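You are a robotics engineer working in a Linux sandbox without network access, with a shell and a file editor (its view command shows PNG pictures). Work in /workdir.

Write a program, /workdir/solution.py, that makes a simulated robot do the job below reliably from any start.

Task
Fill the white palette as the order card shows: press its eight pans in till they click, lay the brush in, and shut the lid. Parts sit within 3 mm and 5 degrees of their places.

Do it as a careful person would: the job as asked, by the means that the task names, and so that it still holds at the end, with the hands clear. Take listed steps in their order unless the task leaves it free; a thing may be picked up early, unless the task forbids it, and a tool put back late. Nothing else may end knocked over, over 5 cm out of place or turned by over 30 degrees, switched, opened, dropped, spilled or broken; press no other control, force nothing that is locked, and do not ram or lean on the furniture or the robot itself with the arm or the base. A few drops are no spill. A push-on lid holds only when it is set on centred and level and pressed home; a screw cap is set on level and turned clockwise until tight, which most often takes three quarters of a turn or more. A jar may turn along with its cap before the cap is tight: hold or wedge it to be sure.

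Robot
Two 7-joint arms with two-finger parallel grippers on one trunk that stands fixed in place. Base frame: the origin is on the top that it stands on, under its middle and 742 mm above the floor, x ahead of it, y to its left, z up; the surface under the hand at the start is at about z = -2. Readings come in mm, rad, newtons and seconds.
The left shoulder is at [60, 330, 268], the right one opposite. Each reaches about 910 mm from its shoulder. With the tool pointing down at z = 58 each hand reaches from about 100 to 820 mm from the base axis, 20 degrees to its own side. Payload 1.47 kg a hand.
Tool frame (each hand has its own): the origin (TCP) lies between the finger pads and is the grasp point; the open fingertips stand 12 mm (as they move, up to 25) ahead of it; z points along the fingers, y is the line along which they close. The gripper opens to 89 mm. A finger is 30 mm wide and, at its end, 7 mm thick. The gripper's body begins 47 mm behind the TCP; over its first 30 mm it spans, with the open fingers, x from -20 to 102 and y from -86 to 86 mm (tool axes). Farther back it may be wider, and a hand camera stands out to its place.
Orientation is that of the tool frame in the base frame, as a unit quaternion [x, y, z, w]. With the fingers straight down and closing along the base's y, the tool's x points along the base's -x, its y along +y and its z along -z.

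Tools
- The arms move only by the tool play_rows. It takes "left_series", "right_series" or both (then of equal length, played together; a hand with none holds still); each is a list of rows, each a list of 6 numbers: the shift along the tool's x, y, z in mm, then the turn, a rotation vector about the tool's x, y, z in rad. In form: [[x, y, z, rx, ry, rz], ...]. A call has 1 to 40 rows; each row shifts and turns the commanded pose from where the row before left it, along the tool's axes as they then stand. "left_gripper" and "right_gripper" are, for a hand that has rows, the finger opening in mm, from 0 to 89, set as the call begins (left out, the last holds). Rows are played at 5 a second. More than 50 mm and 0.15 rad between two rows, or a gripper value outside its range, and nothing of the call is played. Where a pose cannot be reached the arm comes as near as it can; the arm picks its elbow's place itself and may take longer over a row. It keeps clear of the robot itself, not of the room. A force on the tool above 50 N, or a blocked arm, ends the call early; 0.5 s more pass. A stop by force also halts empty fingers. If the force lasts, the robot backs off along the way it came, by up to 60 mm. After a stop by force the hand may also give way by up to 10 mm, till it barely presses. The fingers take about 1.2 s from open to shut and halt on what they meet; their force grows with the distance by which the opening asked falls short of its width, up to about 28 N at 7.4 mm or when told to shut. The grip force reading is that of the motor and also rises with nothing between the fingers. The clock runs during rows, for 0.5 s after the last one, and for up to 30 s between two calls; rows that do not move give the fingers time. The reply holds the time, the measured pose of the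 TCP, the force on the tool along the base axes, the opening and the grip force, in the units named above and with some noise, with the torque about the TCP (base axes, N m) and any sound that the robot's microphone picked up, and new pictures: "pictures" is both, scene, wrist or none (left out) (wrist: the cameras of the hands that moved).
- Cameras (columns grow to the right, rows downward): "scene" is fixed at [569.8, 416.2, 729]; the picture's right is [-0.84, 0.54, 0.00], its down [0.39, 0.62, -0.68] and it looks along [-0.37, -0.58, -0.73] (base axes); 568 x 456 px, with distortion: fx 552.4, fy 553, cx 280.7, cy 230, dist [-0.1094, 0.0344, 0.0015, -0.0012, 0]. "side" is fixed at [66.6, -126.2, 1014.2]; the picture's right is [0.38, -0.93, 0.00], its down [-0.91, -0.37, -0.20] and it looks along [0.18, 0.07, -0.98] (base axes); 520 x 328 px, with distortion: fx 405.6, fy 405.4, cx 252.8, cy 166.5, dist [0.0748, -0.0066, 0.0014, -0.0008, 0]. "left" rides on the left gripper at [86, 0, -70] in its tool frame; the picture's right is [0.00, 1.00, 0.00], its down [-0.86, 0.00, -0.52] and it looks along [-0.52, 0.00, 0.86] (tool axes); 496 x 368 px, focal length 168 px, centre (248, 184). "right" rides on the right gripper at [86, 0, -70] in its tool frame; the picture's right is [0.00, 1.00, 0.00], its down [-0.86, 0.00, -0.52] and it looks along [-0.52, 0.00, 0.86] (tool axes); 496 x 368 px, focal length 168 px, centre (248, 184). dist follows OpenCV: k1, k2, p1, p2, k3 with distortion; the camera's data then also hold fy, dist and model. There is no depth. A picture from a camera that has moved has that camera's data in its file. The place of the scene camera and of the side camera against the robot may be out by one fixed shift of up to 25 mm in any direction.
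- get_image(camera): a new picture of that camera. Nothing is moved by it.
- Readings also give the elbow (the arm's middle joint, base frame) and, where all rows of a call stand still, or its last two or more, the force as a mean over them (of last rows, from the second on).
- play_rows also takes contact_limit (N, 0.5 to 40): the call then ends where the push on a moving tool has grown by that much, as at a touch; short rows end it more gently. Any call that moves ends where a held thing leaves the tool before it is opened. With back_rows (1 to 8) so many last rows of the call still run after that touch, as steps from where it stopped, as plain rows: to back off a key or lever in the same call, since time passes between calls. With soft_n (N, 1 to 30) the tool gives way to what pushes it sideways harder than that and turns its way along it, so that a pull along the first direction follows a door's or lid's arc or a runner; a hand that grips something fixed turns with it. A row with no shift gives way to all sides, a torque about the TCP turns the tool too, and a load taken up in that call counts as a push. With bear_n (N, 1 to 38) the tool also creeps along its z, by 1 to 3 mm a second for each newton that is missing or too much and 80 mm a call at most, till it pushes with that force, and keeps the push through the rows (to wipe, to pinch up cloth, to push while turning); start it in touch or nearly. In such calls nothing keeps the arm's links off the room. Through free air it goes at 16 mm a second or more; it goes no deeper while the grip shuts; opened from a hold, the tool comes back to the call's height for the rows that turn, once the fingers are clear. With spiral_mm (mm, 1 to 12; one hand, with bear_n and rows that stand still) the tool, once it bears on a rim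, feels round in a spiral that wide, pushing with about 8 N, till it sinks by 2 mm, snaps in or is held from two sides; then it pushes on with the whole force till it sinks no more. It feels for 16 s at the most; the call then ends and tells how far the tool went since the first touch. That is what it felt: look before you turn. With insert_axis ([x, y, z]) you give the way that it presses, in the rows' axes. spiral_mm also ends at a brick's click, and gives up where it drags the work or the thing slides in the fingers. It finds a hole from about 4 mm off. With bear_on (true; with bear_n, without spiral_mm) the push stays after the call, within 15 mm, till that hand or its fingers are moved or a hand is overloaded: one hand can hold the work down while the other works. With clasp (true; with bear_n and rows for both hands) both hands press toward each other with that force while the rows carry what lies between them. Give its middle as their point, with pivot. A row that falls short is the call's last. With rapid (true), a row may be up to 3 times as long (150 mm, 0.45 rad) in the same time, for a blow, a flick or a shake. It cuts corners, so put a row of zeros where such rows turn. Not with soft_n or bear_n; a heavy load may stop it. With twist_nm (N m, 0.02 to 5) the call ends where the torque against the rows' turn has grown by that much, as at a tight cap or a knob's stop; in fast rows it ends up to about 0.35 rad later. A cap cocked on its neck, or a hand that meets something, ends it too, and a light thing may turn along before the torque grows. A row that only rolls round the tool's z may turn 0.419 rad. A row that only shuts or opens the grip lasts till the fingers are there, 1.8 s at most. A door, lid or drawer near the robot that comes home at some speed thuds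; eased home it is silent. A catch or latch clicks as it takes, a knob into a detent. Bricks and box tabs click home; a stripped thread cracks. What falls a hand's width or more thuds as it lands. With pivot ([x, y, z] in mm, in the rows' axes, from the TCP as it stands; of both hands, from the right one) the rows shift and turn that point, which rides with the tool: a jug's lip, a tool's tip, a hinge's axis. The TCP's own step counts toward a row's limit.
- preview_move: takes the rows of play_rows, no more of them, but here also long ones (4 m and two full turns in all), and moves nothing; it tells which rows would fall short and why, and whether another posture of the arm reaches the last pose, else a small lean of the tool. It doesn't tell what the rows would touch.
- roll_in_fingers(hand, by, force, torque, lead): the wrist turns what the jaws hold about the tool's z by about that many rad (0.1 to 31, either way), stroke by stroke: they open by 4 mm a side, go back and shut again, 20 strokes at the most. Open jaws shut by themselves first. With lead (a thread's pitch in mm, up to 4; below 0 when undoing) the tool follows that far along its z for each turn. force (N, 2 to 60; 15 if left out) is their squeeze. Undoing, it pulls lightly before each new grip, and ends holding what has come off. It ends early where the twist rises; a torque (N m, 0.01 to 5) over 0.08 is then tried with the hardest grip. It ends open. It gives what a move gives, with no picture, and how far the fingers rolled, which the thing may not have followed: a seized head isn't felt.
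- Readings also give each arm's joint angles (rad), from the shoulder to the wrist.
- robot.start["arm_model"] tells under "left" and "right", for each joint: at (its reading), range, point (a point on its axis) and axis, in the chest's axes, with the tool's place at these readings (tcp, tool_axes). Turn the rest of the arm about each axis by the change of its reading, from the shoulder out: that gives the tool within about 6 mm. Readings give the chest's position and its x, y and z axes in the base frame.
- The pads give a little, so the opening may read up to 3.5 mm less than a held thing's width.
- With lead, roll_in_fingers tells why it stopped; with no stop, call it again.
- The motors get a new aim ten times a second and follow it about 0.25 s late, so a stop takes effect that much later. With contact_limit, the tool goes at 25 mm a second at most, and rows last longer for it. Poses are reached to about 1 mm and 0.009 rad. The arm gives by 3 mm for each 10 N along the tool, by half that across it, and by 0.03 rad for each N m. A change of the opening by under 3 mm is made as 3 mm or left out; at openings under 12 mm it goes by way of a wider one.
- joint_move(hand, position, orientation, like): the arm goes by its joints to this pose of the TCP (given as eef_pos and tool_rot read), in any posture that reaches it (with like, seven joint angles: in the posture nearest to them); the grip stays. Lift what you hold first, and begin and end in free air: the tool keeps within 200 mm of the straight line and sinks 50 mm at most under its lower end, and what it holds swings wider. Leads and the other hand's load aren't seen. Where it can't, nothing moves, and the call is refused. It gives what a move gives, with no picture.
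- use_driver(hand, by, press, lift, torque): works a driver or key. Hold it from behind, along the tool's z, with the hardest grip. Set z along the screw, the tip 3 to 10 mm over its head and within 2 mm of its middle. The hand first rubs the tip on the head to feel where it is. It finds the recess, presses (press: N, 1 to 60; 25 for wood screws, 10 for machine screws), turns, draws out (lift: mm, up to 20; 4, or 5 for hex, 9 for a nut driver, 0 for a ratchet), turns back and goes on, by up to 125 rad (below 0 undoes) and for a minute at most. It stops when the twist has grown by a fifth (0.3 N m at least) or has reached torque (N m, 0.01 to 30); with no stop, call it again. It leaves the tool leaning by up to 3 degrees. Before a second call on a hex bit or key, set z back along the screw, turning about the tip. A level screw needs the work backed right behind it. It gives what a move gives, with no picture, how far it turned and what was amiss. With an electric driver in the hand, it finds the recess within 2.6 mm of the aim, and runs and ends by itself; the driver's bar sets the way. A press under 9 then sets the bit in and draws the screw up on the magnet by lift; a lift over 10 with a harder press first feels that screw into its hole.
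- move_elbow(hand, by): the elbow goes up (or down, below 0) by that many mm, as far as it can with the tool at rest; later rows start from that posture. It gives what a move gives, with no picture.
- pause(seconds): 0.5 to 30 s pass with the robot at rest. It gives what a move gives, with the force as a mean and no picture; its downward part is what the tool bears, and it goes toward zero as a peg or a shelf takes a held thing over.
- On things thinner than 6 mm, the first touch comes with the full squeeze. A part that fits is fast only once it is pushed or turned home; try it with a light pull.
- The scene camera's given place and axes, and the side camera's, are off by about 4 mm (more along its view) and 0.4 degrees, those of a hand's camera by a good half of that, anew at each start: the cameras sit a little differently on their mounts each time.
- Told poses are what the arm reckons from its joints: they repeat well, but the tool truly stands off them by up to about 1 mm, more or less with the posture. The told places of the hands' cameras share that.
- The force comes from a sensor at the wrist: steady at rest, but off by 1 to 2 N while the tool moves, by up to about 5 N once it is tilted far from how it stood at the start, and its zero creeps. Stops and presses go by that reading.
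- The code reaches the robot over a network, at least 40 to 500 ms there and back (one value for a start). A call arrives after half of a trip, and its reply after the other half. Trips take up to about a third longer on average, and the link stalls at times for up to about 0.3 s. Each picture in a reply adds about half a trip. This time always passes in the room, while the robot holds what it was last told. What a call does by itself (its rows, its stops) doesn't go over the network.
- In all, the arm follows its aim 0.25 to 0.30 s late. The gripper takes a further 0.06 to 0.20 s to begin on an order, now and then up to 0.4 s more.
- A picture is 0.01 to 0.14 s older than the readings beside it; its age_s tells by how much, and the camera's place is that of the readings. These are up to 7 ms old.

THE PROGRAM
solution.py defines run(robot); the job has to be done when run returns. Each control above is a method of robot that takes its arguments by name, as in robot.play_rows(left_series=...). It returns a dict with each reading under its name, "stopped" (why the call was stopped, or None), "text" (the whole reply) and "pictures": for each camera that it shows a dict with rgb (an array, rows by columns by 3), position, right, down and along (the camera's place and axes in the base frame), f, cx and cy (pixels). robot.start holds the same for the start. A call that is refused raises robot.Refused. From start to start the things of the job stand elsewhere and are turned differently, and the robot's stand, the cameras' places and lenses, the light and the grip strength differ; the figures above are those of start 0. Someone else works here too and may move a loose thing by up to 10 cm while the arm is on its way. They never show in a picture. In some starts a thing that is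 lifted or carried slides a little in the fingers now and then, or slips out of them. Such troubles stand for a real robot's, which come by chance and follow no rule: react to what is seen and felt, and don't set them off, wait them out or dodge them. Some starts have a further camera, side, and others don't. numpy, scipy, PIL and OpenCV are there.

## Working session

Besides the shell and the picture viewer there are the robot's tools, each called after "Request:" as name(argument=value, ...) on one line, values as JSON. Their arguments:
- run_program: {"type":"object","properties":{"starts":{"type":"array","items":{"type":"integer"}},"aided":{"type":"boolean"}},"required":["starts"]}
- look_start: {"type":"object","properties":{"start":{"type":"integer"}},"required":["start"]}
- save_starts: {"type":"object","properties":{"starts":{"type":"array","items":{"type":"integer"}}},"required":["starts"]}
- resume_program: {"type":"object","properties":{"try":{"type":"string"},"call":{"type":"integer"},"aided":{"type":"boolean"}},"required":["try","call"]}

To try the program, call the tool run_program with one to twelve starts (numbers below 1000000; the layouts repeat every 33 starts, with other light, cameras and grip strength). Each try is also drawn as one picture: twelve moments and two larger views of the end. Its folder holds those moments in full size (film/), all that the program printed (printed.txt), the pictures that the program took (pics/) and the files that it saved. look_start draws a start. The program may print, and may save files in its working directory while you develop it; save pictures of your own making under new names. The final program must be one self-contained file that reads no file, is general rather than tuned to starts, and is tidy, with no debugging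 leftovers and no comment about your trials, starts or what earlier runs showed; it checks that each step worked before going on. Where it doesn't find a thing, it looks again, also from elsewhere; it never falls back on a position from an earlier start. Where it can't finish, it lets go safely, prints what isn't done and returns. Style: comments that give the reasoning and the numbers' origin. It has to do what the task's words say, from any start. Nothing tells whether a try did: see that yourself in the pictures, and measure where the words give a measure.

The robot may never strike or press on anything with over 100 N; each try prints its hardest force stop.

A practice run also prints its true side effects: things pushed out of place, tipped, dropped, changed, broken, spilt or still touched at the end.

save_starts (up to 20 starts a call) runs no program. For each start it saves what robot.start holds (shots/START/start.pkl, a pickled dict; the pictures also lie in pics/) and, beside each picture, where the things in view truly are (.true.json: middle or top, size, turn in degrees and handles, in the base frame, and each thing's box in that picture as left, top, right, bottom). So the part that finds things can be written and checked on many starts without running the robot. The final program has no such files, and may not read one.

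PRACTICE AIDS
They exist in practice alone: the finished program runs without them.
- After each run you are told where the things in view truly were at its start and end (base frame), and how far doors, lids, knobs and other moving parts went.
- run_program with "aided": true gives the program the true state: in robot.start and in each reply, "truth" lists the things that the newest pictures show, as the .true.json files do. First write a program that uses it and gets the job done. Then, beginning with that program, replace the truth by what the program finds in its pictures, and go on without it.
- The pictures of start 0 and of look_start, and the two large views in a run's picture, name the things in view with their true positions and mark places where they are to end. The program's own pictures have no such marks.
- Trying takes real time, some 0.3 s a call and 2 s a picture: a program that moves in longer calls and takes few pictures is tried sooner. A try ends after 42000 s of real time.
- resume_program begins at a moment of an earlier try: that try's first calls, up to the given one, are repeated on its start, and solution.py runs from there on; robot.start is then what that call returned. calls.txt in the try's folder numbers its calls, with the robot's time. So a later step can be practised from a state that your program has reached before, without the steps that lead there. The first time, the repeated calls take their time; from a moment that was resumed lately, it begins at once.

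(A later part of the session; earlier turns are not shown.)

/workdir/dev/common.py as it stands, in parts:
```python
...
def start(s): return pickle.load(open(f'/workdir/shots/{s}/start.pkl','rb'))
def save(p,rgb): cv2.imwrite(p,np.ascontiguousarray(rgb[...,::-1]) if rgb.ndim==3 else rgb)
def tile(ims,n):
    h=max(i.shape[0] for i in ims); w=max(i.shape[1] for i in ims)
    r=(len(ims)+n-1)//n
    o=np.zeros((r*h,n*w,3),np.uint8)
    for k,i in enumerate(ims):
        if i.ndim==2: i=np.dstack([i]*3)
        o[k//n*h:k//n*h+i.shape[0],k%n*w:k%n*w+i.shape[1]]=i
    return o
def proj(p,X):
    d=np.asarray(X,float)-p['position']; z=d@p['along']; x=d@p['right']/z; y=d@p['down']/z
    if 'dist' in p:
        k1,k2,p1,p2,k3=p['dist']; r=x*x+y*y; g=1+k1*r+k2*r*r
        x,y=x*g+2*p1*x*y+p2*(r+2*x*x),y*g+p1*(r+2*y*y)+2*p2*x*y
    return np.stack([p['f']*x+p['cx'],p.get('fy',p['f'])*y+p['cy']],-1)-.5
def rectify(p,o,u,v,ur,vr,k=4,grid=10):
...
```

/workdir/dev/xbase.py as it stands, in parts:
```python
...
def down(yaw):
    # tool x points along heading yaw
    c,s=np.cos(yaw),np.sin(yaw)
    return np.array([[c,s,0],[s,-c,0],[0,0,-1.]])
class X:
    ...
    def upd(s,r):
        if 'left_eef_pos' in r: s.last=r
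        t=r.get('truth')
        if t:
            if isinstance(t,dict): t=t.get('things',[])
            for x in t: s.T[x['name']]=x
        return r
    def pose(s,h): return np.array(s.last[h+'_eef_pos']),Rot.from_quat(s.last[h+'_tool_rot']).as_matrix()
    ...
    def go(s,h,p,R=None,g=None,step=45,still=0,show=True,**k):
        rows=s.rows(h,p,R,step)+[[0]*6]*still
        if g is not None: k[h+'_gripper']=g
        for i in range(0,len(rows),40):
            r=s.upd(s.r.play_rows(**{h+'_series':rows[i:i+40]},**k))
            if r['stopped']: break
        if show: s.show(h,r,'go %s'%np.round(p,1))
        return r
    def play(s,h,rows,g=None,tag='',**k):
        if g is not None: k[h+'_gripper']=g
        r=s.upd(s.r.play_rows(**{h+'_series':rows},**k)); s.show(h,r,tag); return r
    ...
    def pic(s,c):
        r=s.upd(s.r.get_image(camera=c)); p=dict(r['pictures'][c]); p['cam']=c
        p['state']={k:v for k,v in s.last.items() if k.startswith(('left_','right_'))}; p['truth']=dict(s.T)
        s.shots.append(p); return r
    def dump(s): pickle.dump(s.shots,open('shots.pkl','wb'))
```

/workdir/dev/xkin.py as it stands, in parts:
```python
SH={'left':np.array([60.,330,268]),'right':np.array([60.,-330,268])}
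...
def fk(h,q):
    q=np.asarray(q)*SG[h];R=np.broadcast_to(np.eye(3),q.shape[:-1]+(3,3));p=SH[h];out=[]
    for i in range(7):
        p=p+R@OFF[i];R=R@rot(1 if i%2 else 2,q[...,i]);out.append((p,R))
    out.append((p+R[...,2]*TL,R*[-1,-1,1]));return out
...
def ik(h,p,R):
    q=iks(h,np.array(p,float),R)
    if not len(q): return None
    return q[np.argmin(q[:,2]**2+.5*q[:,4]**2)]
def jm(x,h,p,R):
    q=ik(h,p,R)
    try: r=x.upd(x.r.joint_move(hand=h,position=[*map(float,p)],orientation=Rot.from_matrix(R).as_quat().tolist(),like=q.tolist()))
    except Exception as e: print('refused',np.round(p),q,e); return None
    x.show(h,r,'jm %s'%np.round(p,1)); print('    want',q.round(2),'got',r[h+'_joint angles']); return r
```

View /workdir/tmp/a.png

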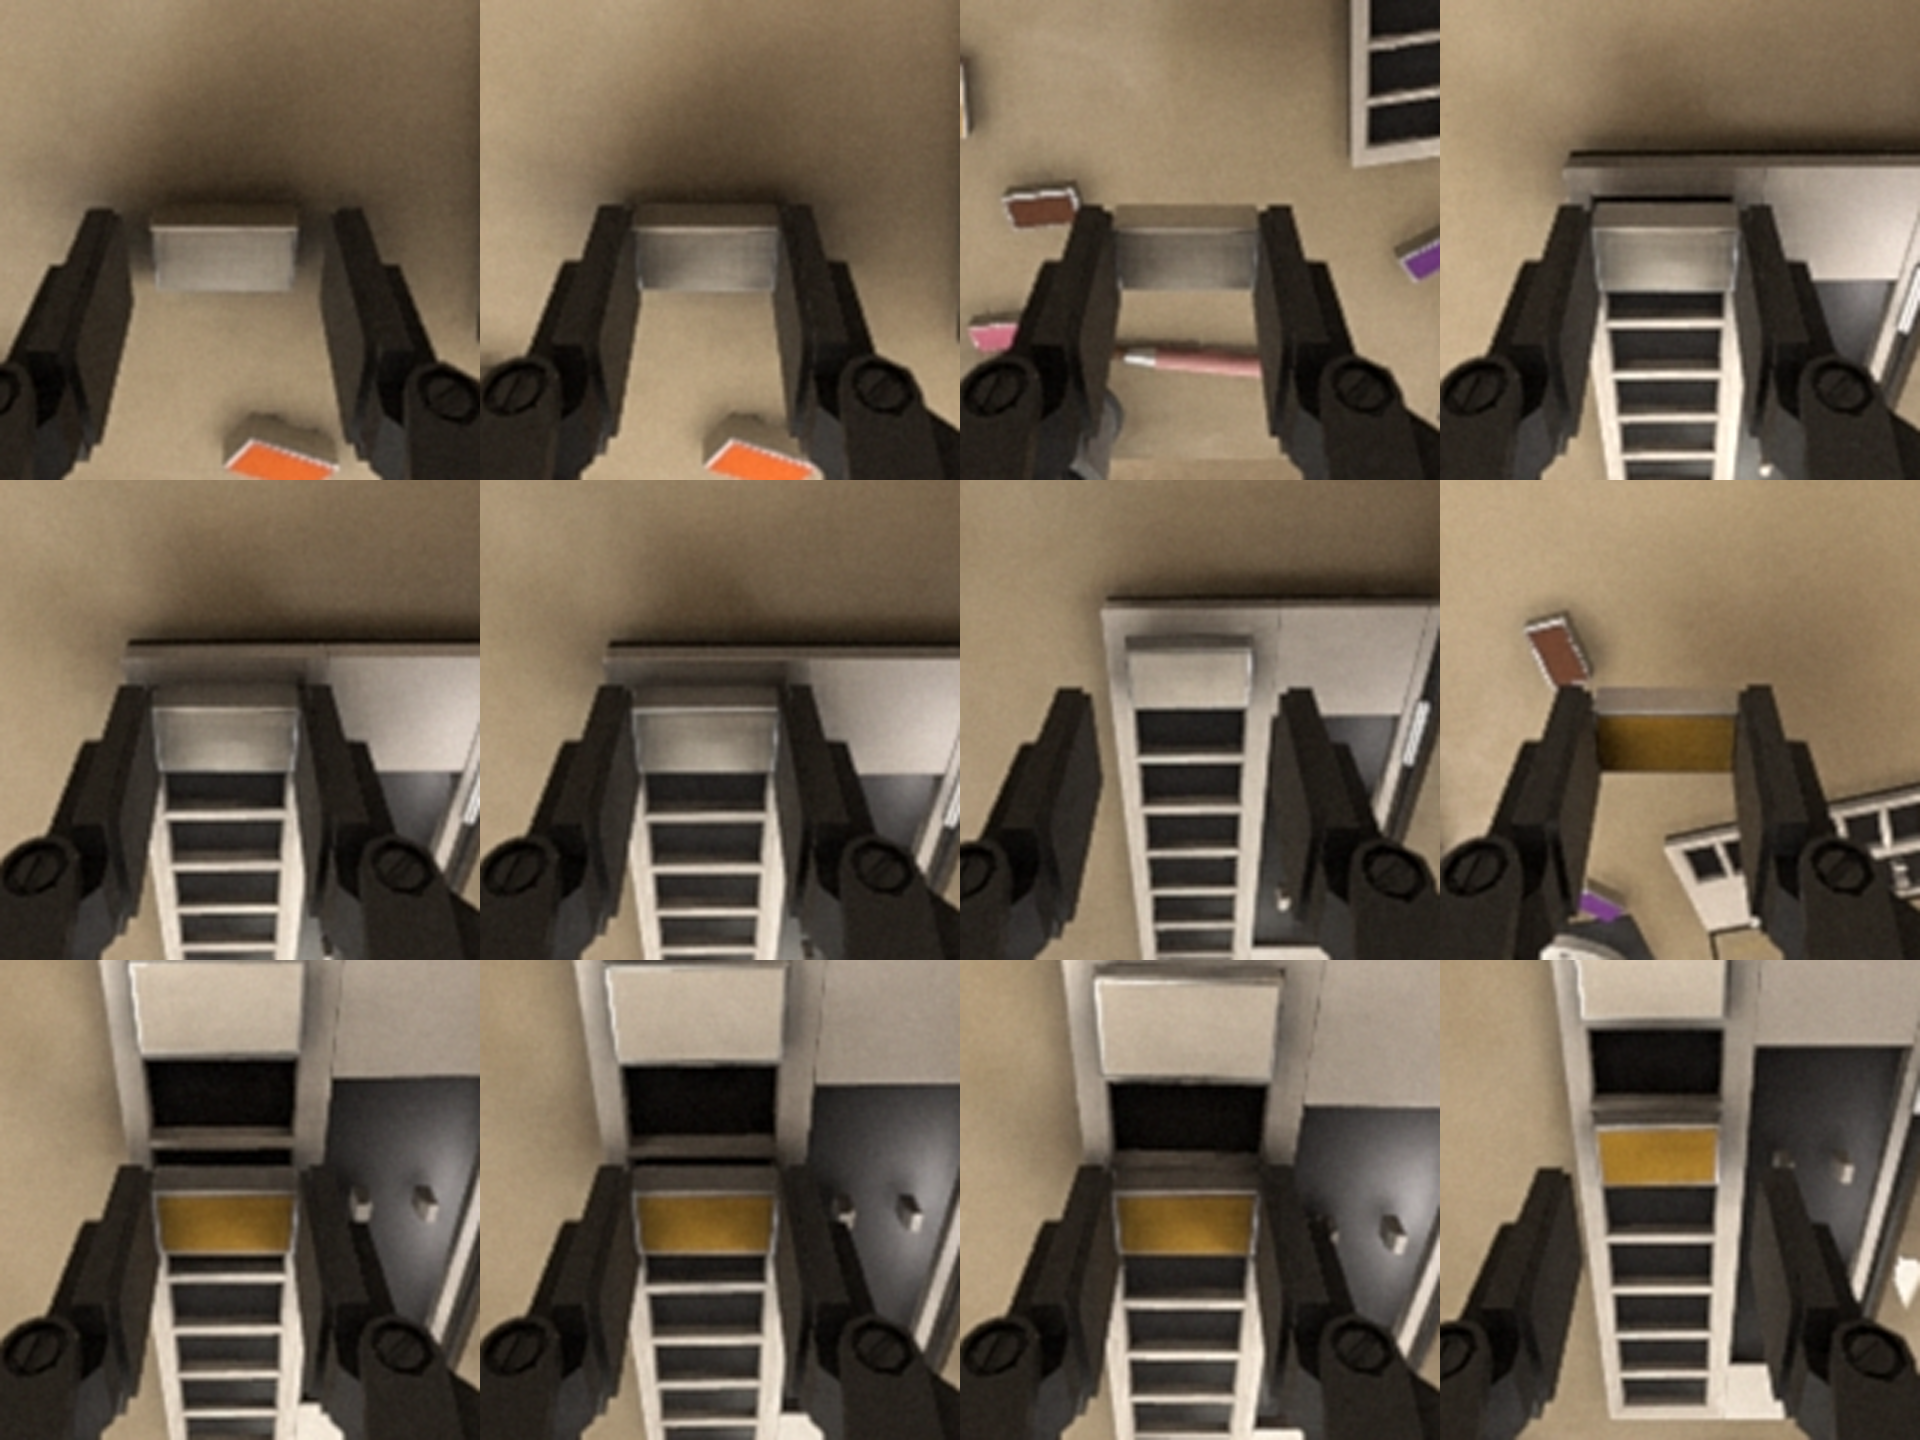

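```bash
cd /workdir; python3 -c "
import pickle
S=pickle.load(open('runs/005_start0/shots.pkl','rb'))
print([s['truth']['refill palette lid']['now'] for s in S])"
cat dev/xbase.py dev/xkin.py - > solution.py <<'E'
def run(robot):
    x=X(robot); h='right'; x.pic(h)
    pal=x.T['refill palette']; c=np.array(pal['centre']); a=np.radians(pal['yaw']); z0=pal['foot_top_z'][0]
    u=np.array([np.cos(a),np.sin(a),0]); v=np.array([-u[1],u[0],0]); Z=np.array([0,0,1.]); c[2]=z0
    R=down(a+np.pi)
    p0,R0=x.pose(h); cmd=np.zeros(3)
    for d in [[0,0,0]]*2+[[0,0,.2]]*3+[[0,0,1]]*4+[[0,0,-1]]*4+[[.3,0,0]]*3+[[0,0,5],[0,0,-5]]*3:
        x.upd(robot.play_rows(right_series=[[*d,0,0,0],[0]*6])); cmd+=d; p,R1=x.pose(h); print(d,(R0.T@(p-p0)-cmd).round(1),Rot.from_matrix(R0.T@R1).as_rotvec().round(3))
    for n,g in(('white',24),('gold',0)):
        w=np.array([*x.T[n+' eyeshadow pan']['centre'][:2],z0])
        x.go(h,w+Z*48,R,g=g,still=5)
        x.go(h,w+Z*28,R,step=.7,contact_limit=4)
        for i in range(7): 
            r=x.play(h,[[0,0,1,0,0,0],[0,0,.8,0,0,0],[0]*6,[0]*6],tag='step')
        x.go(h,w+Z*75,R); x.pic(h); print(x.T[n+' eyeshadow pan'])
    # lid
    piv=c+47*v+Z*9.5
    R=down(a-np.pi/2+np.pi); R=down(a+np.pi)
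    def at(ang,r=85,off=0):
        t=np.radians(ang); return piv+r*(-v*np.cos(t)+Z*np.sin(t))+off*(v*np.sin(t)+Z*np.cos(t))+Z*24
    x.go(h,c+Z*150,R); x.go(h,piv+v*110+Z*140,R); x.go(h,piv+v*110+Z*(45+24),R); x.pic(h)
    for dv,dz in((80,45),(65,58),(50,68),(35,76),(20,80),(5,80),(-10,80),(-25,75),(-40,65)):
        x.go(h,piv+v*dv+Z*(dz+24),R,step=5,contact_limit=10); x.pic(h); print(x.T['refill palette lid']['now'],x.T['refill palette']['centre'])
    x.dump()
E
```

```text
[125.8, 125.8, 125.8, 125.8, 125.8, 125.9, 126.3, 126.4, 126.4, 126.4, 126.4, 126.4, 126.4, 126.5, 135.0, 135.0]
```

Request:
resume_program(try="005_start0", call=74, aided=true)

```text
refused: call: 1 to 58 in that try
```

Request:
resume_program(try="005_start0", call=58, aided=true)

```text
start 0: the program ran to its end; ended at 171 s after 67 calls; force stops 0; side effects: none; picture: runs/006_start0/film.png
truly, at the start (base frame, mm): refill palette middle [289.0, -228.0, 4.0], turned -176.0 degrees; double brush middle [52.0, -118.0, 4.0], turned 77.0 degrees; white eyeshadow pan middle [226.0, -122.0, 3.0], turned -5.0 degrees; pink eyeshadow pan middle [88.0, -3.0, 3.0], turned 3.0 degrees; gold eyeshadow pan middle [231.0, -19.0, 3.0], turned 76.0 degrees; orange eyeshadow pan middle [134.0, -131.0, 3.0], turned 146.0 degrees; teal eyeshadow pan middle [348.0, 65.0, 3.0], turned -42.0 degrees; brown eyeshadow pan middle [172.0, -47.0, 3.0], turned 2.0 degrees; purple eyeshadow pan middle [126.0, -236.0, 3.0], turned 33.0 degrees; black eyeshadow pan middle [117.0, 221.0, 3.0], turned 49.0 degrees; carton of brushes middle [494.0, -601.0, 43.0], turned -84.0 degrees; order card middle [581.0, -80.0, 131.0], turned -85.0 degrees; brush stand middle [223.0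, -469.0, 6.0], turned -5.0 degrees; refill palette lid middle [295.0, -309.0, 41.0], turned to 125.8 degrees (shut 0.0, open 135.0); green eyeshadow pan middle [257.0, -361.0, 3.0], turned -93.0 degrees; blue eyeshadow pan middle [220.0, 43.0, 3.0], turned -96.0 degrees
truly, at the end (base frame, mm): refill palette middle [293.0, -222.0, 4.0], turned -177.0 degrees; double brush middle [52.0, -118.0, 4.0], turned 77.0 degrees; white eyeshadow pan middle [375.0, -194.0, 7.0], turned 4.0 degrees; pink eyeshadow pan middle [88.0, -3.0, 3.0], turned 3.0 degrees; gold eyeshadow pan middle [328.0, -197.0, 7.0], turned 3.0 degrees; orange eyeshadow pan middle [134.0, -131.0, 3.0], turned 146.0 degrees; teal eyeshadow pan middle [348.0, 65.0, 3.0], turned -42.0 degrees; brown eyeshadow pan middle [172.0, -47.0, 3.0], turned 2.0 degrees; purple eyeshadow pan middle [126.0, -236.0, 3.0], turned 33.0 degrees; black eyeshadow pan middle [117.0, 221.0, 3.0], turned 49.0 degrees; refill palette lid middle [294.0, -244.0, 48.0], turned to 49.9 degrees (shut 0.0, open 135.0); green eyeshadow pan middle [257.0, -361.0, 3.0], turned -93.0 degrees; brush stand middle [223.0, -469.0, 6.0], turned -5.0 degrees; blue eyeshadow pan middle [220.0, 43.0, 3.0], turned -96.0 degrees; order card middle [581.0, -80.0, 131.0], turned -85.0 degrees; carton of brushes middle [494.0, -601.0, 43.0], turned -84.0 degrees
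truly, parts that move: refill palette lid turns from 0 (shut) to 135 (open) degrees: 125.8 at the start, 49.9 to 135 on the way, 49.9 at the end
 row 1 (right hand): the held thing left the tool; the commanded ']
{'name': 'white eyeshadow pan', 'centre': [374.0, -199.0, 7.0], 'size': [20.0, 34.0, 10.0], 'yaw': 4.0, 'tilt': 0, 'foot_top_z': [2.0, 12.0]}
go [ 326. -202.   46.] t 133.1 [326.1, -202.1, 45.9] F [0.5, 0.0, 0.0] w 0.0 22.0 []
go [ 326. -202.   26.] t 136.5 [325.9, -201.8, 38.2] F [0.4, 0.0, 0.1] w 0.0 23.1 ['stopped in row 13 (right hand): the force on the tool changed by as much as']
step t 138.0 [326.2, -201.6, 38.1] F [-1.7, -0.8, 5.7] w 0.0 22.1 []
step t 139.6 [326.4, -201.5, 38.1] F [-2.6, -1.1, 8.5] w 0.0 22.2 []
step t 141.2 [326.6, -201.4, 38.1] F [-4.1, -0.2, 13.4] w 0.0 21.7 []
step t 142.8 [326.8, -201.3, 38.0] F [-6.2, -1.2, 19.0] w 0.0 22.2 []
step t 144.3 [327.1, -201.1, 37.8] F [-8.5, -2.1, 24.6] w 0.0 21.7 []
step t 145.9 [326.9, -201.3, 36.8] F [-7.1, -4.5, 24.9] w 0.0 21.8 ['heard: snap']
step t 147.5 [327.2, -201.2, 36.8] F [-10.4, -3.6, 30.7] w 0.0 21.7 []
go [ 326. -202.   73.] t 148.4 [324.4, -203.1, 61.5] F [0.2, 0.2, -0.1] w 0.0 22.5 []
{'name': 'gold eyeshadow pan', 'centre': [328.0, -201.0, 7.0], 'size': [20.0, 34.0, 10.0], 'yaw': 3.0, 'tilt': 0, 'foot_top_z': [2.0, 12.0]}
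go [ 290. -227.  148.] t 150.2 [290.6, -226.8, 148.2] F [0.5, -0.1, -0.3] w 0.0 22.4 []
go [ 298.2 -383.8  147.5] t 151.7 [297.2, -384.0, 148.8] F [0.4, -0.3, -0.2] w 0.0 22.5 []
go [ 298.2 -383.8   76.5] t 152.9 [298.3, -383.9, 76.1] F [0.7, -0.2, -0.4] w 0.0 22.8 []
go [ 296.6 -353.8   76.5] t 155.4 [297.0, -353.8, 77.2] F [0.9, -1.5, 0.8] w 0.0 22.5 []
130.6 [293.0, -222.0, 4.0]
go [ 295.9 -338.8   89.5] t 157.4 [296.0, -338.7, 89.6] F [0.6, -0.8, 0.4] w 0.0 22.7 []
119.1 [293.0, -222.0, 4.0]
go [ 295.1 -323.9   99.5] t 159.3 [295.0, -324.7, 99.5] F [0.6, -0.3, -0.2] w 0.0 22.9 []
109.7 [293.0, -222.0, 4.0]
go [ 294.3 -308.9  107.5] t 161.3 [294.2, -308.3, 107.4] F [0.3, -0.1, -0.1] w 0.0 22.7 []
99.6 [293.0, -222.0, 4.0]
go [ 293.5 -293.9  111.5] t 163.3 [293.4, -293.7, 111.3] F [0.3, 0.0, -0.2] w 0.0 22.6 []
91.1 [293.0, -222.0, 4.0]
go [ 292.7 -278.9  111.5] t 165.0 [292.9, -279.0, 111.5] F [0.4, -0.3, 0.0] w 0.0 22.7 []
81.6 [293.0, -222.0, 4.0]
go [ 291.9 -263.9  111.5] t 167.0 [291.8, -263.9, 111.7] F [0.5, -0.4, 0.1] w 0.0 22.9 []
72.2 [293.0, -222.0, 4.0]
go [ 291.2 -249.   106.5] t 168.9 [290.3, -249.1, 106.2] F [0.6, -0.4, 0.0] w 0.0 23.0 []
61.9 [293.0, -222.0, 4.0]
go [ 290.4 -234.    96.5] t 170.8 [290.9, -233.9, 97.1] F [0.4, -0.1, 0.2] w 0.0 23.0 []
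49.9 [293.0, -222.0, 4.0]
```

```bash
cd /workdir; d=$(ls -d runs/* | tail -1); cut -c1-175 $d/printed.txt | head -40
```

```text
[0, 0, 0] [-0.   0.1  0.3] [ 0.    -0.004 -0.   ]
[0, 0, 0] [0.1 0.1 0.3] [ 0.    -0.004 -0.   ]
[0, 0, 0.2] [0.1 0.1 0.1] [ 0.    -0.004 -0.   ]
[0, 0, 0.2] [ 0.1  0.1 -0.1] [ 0.    -0.004 -0.   ]
[0, 0, 0.2] [ 0.1  0.1 -0.3] [ 0.    -0.004 -0.   ]
[0, 0, 1] [ 0.2  0.1 -0.1] [ 0.    -0.004 -0.   ]
[0, 0, 1] [ 0.2 -0.  -0.1] [ 0.    -0.004 -0.   ]
[0, 0, 1] [ 0.1 -0.1 -0.1] [ 0.    -0.004 -0.   ]
[0, 0, 1] [ 0.1 -0.1  0.1] [ 0.    -0.004 -0.   ]
[0, 0, -1] [ 0.1 -0.1  0.1] [ 0.    -0.004 -0.   ]
[0, 0, -1] [ 0.1 -0.1 -0.1] [ 0.    -0.004 -0.   ]
[0, 0, -1] [ 0.1 -0.  -0.3] [ 0.    -0.004 -0.   ]
[0, 0, -1] [ 0.3 -0.1  0.1] [ 0.    -0.004 -0.   ]
[0.3, 0, 0] [ 0.  -0.1  0.2] [ 0.    -0.004 -0.   ]
[0.3, 0, 0] [-0.3 -0.1  0.2] [ 0.    -0.004 -0.   ]
[0.3, 0, 0] [ 0.6 -0.2  0. ] [ 0.    -0.004 -0.   ]
[0, 0, 5] [ 0.3 -0.1  0.4] [ 0.    -0.004 -0.   ]
[0, 0, -5] [ 0.  -0.   0.1] [ 0.    -0.004 -0.   ]
[0, 0, 5] [ 0.4 -0.2  0.1] [ 0.    -0.004 -0.   ]
[0, 0, -5] [ 0.2 -0.1  0.2] [ 0.    -0.004 -0.   ]
[0, 0, 5] [ 0.5 -0.2  0.3] [ 0.    -0.004 -0.   ]
[0, 0, -5] [0.1 0.1 0.5] [ 0.    -0.004 -0.   ]
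go [ 373. -199.   46.] t 114.3 [373.3, -199.0, 46.2] F [0.1, 0.0, -0.2] w 23.9 0.1 []
go [ 373. -199.   26.] t 117.9 [373.6, -198.4, 39.0] F [0.4, -0.2, 0.5] w 23.9 0.2 ['stopped in row 14 (right hand): the force on the tool changed by as much as']
step t 119.5 [373.9, -198.3, 38.9] F [-1.1, -0.8, 5.4] w 23.9 0.1 []
step t 121.0 [373.9, -198.1, 38.8] F [-1.0, -2.1, 7.6] w 23.9 0.7 []
step t 122.6 [374.0, -198.1, 38.7] F [-2.1, -1.4, 12.0] w 24.5 1.5 []
step t 124.2 [374.3, -197.9, 38.7] F [-5.8, -1.1, 18.0] w 24.5 1.1 []
step t 125.8 [374.5, -197.5, 38.5] F [-6.2, -2.7, 22.4] w 25.1 3.0 []
step t 127.9 [375.5, -197.5, 37.8] F [-6.2, -1.9, 23.8] w 20.5 1.0 ['heard: snap']
step t 129.5 [375.8, -197.4, 37.7] F [-7.6, -2.2, 27.1] w 20.5 2.1 []
go [ 373. -199.   73.] t 130.5 [369.9, -200.7, 61.8] F [0.6, 0.1, -0.1] w 23.9 0.1 ['stopped in row 1 (right hand): the held thing left the tool; the commanded ']
{'name': 'white eyeshadow pan', 'centre': [374.0, -199.0, 7.0], 'size': [20.0, 34.0, 10.0], 'yaw': 4.0, 'tilt': 0, 'foot_top_z': [2.0, 12.0]}
go [ 326. -202.   46.] t 133.1 [326.1, -202.1, 45.9] F [0.5, 0.0, 0.0] w 0.0 22.0 []
go [ 326. -202.   26.] t 136.5 [325.9, -201.8, 38.2] F [0.4, 0.0, 0.1] w 0.0 23.1 ['stopped in row 13 (right hand): the force on the tool changed by as much as']
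step t 138.0 [326.2, -201.6, 38.1] F [-1.7, -0.8, 5.7] w 0.0 22.1 []
step t 139.6 [326.4, -201.5, 38.1] F [-2.6, -1.1, 8.5] w 0.0 22.2 []
step t 141.2 [326.6, -201.4, 38.1] F [-4.1, -0.2, 13.4] w 0.0 21.7 []
step t 142.8 [326.8, -201.3, 38.0] F [-6.2, -1.2, 19.0] w 0.0 22.2 []
step t 144.3 [327.1, -201.1, 37.8] F [-8.5, -2.1, 24.6] w 0.0 21.7 []
```

```bash
cd /workdir/dev; python3 -c "
from common import *
X,Y,Z=np.eye(3)
ims=[]
for s,c in((5,'side'),(21,'side'),(17,'side')):
    ims.append(rectify(start(s)['pictures'][c],[0,0,0],X,Z,(-160,140),(-20,330),k=2,grid=20))
for s,c in((0,'side'),(13,'side'),(29,'side')):
    ims.append(rectify(start(s)['pictures'][c],[0,0,110],X,Y,(-160,140),(-80,80),k=2,grid=20))
for s,c,y in((11,'side',330),(1,'side',-330),(20,'side',330)):
    ims.append(rectify(start(s)['pictures'][c],[60,y,0],X,Z,(-150,150),(-20,330),k=2,grid=20)); print(start(s)['left_joint angles' if y>0 else 'right_joint angles'])
save('../tmp/a.png',np.vstack([tile(ims[:3],3),tile(ims[3:6],3),tile(ims[6:],3)]))
"
```

```text
[-1.091, -0.379, 0.55, 2.107, 0.201, 1.365, 2.529]
[-1.134, -0.239, -0.01, 2.25, -0.003, 1.133, 2.0]
[-1.475, -0.265, -0.065, 2.053, -0.016, 1.356, 1.604]
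```

View /workdir/tmp/a.png

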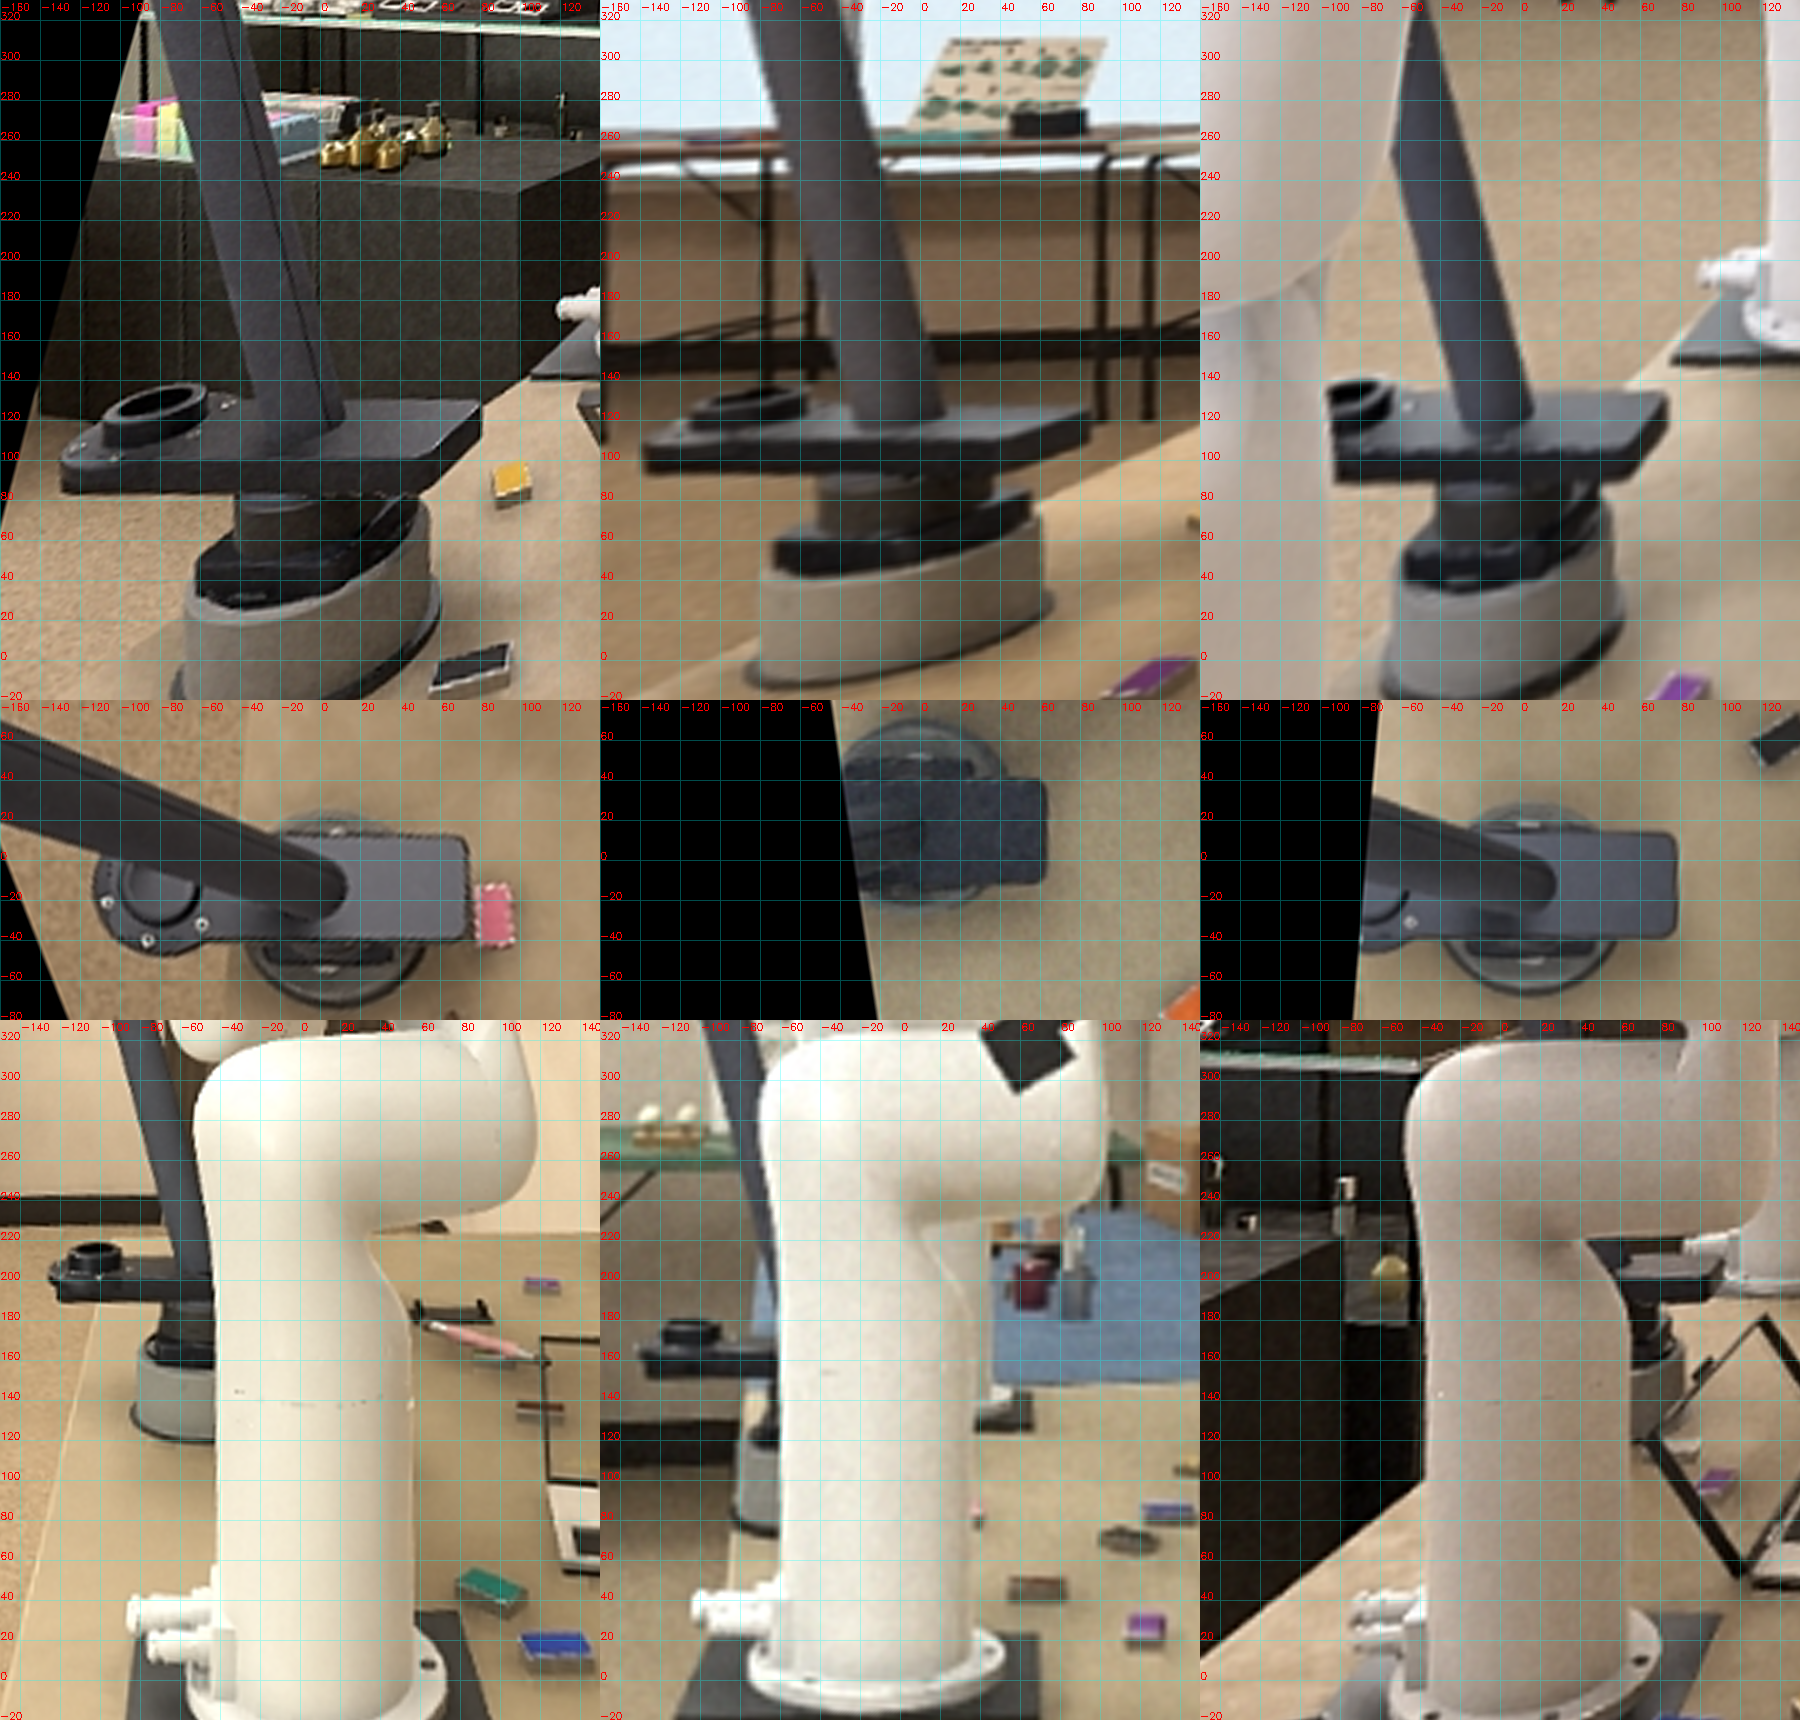

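```bash
cd /workdir/dev; cat > ov.py <<'E'
from common import *
exec(open('xbase.py').read());exec(open('xkin.py').read())
CAPS=[(0,(0,0,-268),(0,0,0),49),(1,(0,0,0),(0,76,0),48),(1,(0,82,0),(0,72,105),40),(1,(0,55,110),(0,0,110),45),(1,(0,0,110),(0,0,205),45),
(2,(0,0,-88),(52.5,-15,0),45),(3,(0,-15,0),(0,55,0),44),(3,(0,58,0),(-60,35,85),38),(3,(-60,35,85),(-77.5,0,120),40),(4,(0,0,-220),(0,0,-120),40),(4,(0,0,-120),(0,-45,-55),32),(4,(0,-45,-55),(0,-35,0),36),(5,(0,0,0),(-76,0,-5),40),(5,(-76,0,-5),(-76,0,97),40)]
ims=[]
for s,c in((12,'scene'),(15,'scene'),(18,'scene'),(8,'scene'),(29,'scene'),(11,'scene')):
    d=start(s);p=d['pictures'][c];k=1.1
    # shift camera so truth boxes match
    T=[t for t in json.load(open(f'../shots/{s}/pics/000_{c}.true.json'))['things'] if 'eyesh' in t['name']]
    from scipy.optimize import least_squares
    P=np.array([t['centre'] for t in T]);B=np.array([t['box'] for t in T]);B=(B[:,:2]+B[:,2:])/2-.5
    p['position']=p['position']-least_squares(lambda e:(proj(p,P+e)-B).ravel(),[0,0,0]).x
    im=cv2.resize(p['rgb'],None,fx=k,fy=k)
    for h in SH:
        F=fk(h,d[h+'_joint angles']);m=np.zeros(im.shape[:2],np.uint8)
        for i,a,b,r in CAPS:
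            for t in np.linspace(0,1,15):
                X=F[i][0]+F[i][1]@((np.array(a)*(1-t)+np.array(b)*t)*[1,1 if h=='right' else -1,1])
                cv2.circle(m,tuple((proj(p,X)*k).astype(int)),int(r*p['f']*k/((X-p['position'])@p['along'])),1,-1)
        cv2.drawContours(im,cv2.findContours(m,cv2.RETR_LIST,cv2.CHAIN_APPROX_NONE)[0],-1,(255,0,0) if h=='right' else (0,0,255),1)
    ims.append(im)
save('../tmp/a.png',tile(ims,3))
E
python3 ov.py
```

```text
Traceback (most recent call last):
  File "/workdir/dev/ov.py", line 11, in <module>
    P=np.array([t['centre'] for t in T]);B=np.array([t['box'] for t in T]);B=(B[:,:2]+B[:,2:])/2-.5
                                                     ~^^^^^^^
KeyError: 'box'
```

View /workdir/tmp/a.png

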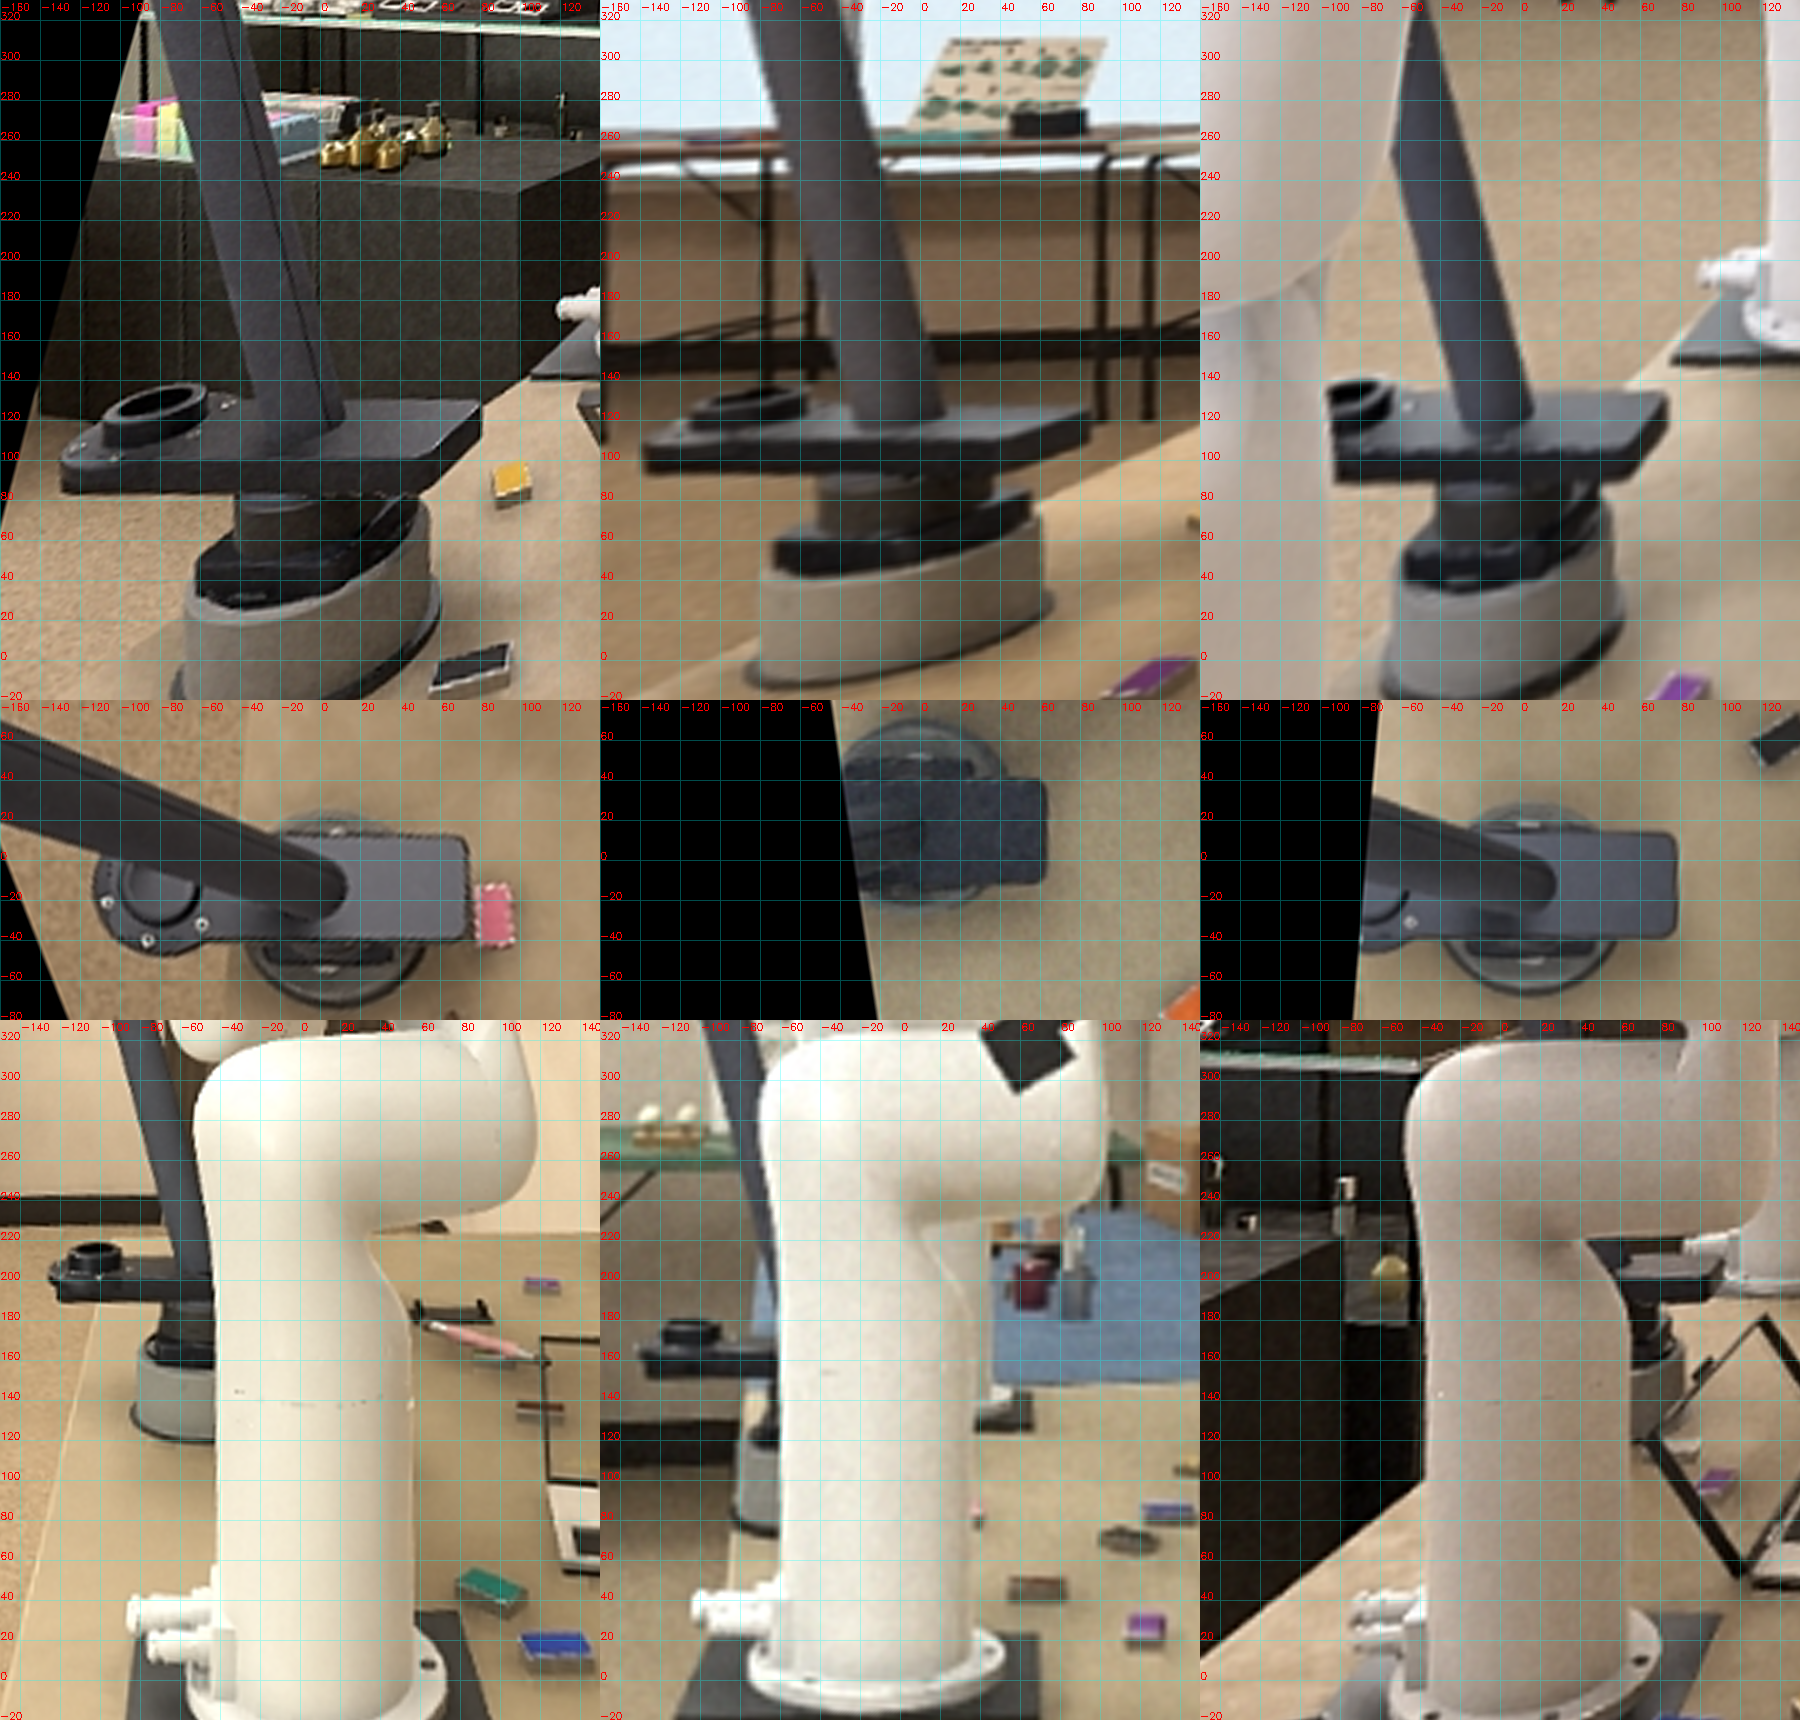

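```bash
cd /workdir/dev; sed -i "s/if 'eyesh' in t\['name'\]\]/if 'eyesh' in t['name'] and 'box' in t]/" ov.py; rm ../tmp/a.png; python3 ov.py; cd ..
cat dev/xbase.py dev/xkin.py - > solution.py <<'E'
import re
def run(robot):
    x=X(robot); Z=np.array([0,0,1.]); log=[]
    jm(x,'left',[250,600,300],down(0)); h='right'
    def probe(tag,tgt):
        t=time.time();p0,R0=x.pose(h); d=np.array(tgt)-p0; L=np.linalg.norm(d)
        rows=x.rows(h,tgt,None,step=L/39.9)
        r=robot.preview_move(right_series=rows); m=re.search(r'\(row (\d+): (.*?); short by ([\d.]+)',r['text'])
        if m:
            s=int(m[1])*L/len(rows)-float(m[3]); p=p0+d/L*s; print(tag,p.round(),m[2][-22:],m[3],round(time.time()-t,1)); log.append((tag,p,R0,x.last['right_joint angles'],x.last['left_joint angles'],x.last['right_gripper_width'],m[2]))
        else: print(tag,r['text'][:80])
    def quiet(p,R):
        q=ik(h,p,R); x.upd(robot.joint_move(hand=h,position=[*map(float,p)],orientation=Rot.from_matrix(R).as_quat().tolist(),like=q.tolist()))
    quiet([330,-100,250],down(2.2))
    for p,y in(([330,-100,200],.7),([330,-100,200],-.8),([280,150,200],-.8),([330,-100,200],.7),([280,-400,200],.7)):
        x.go(h,p,down(y),show=False); print(x.last['time'],x.last['right_joint angles'])
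    for g in(89,44):
      for y in(0,np.pi/2,np.pi):
        quiet([260,0,160],down(y)); x.go(h,[260,0,50],g=g,still=3,show=False); probe(f'mast g{g} y{y:.1f}',[60,0,50])
        x.go(h,[230,230,50],show=False); probe(f'lbase g{g} y{y:.1f}',[60,330,50]); x.go(h,[260,0,160],show=False)
    for y in(0,np.pi/2):
        quiet([330,-500,160],down(y-.56)); x.go(h,[300,-480,50],show=False);probe(f'own y{y:.1f}',[60,-330,50]); x.go(h,[330,-500,160],show=False)
    pickle.dump(log,open('log.pkl','wb'))
    # brush
    t=x.T['double brush']; p=np.array([*t['centre'][:2],-2.]); R=down(np.radians(t['yaw'])-np.pi)
    quiet([200,-120,200],down(0)); quiet([100,-118,140],down(0)); x.go(h,[110,-118,45],show=False); x.pic(h)
    x.go(h,[150,-118,150],show=False); quiet([150,-118,150],down(np.pi)); x.go(h,[135,-118,45],show=False); x.pic(h)
    x.dump()
E
```

```text
(no output)
```

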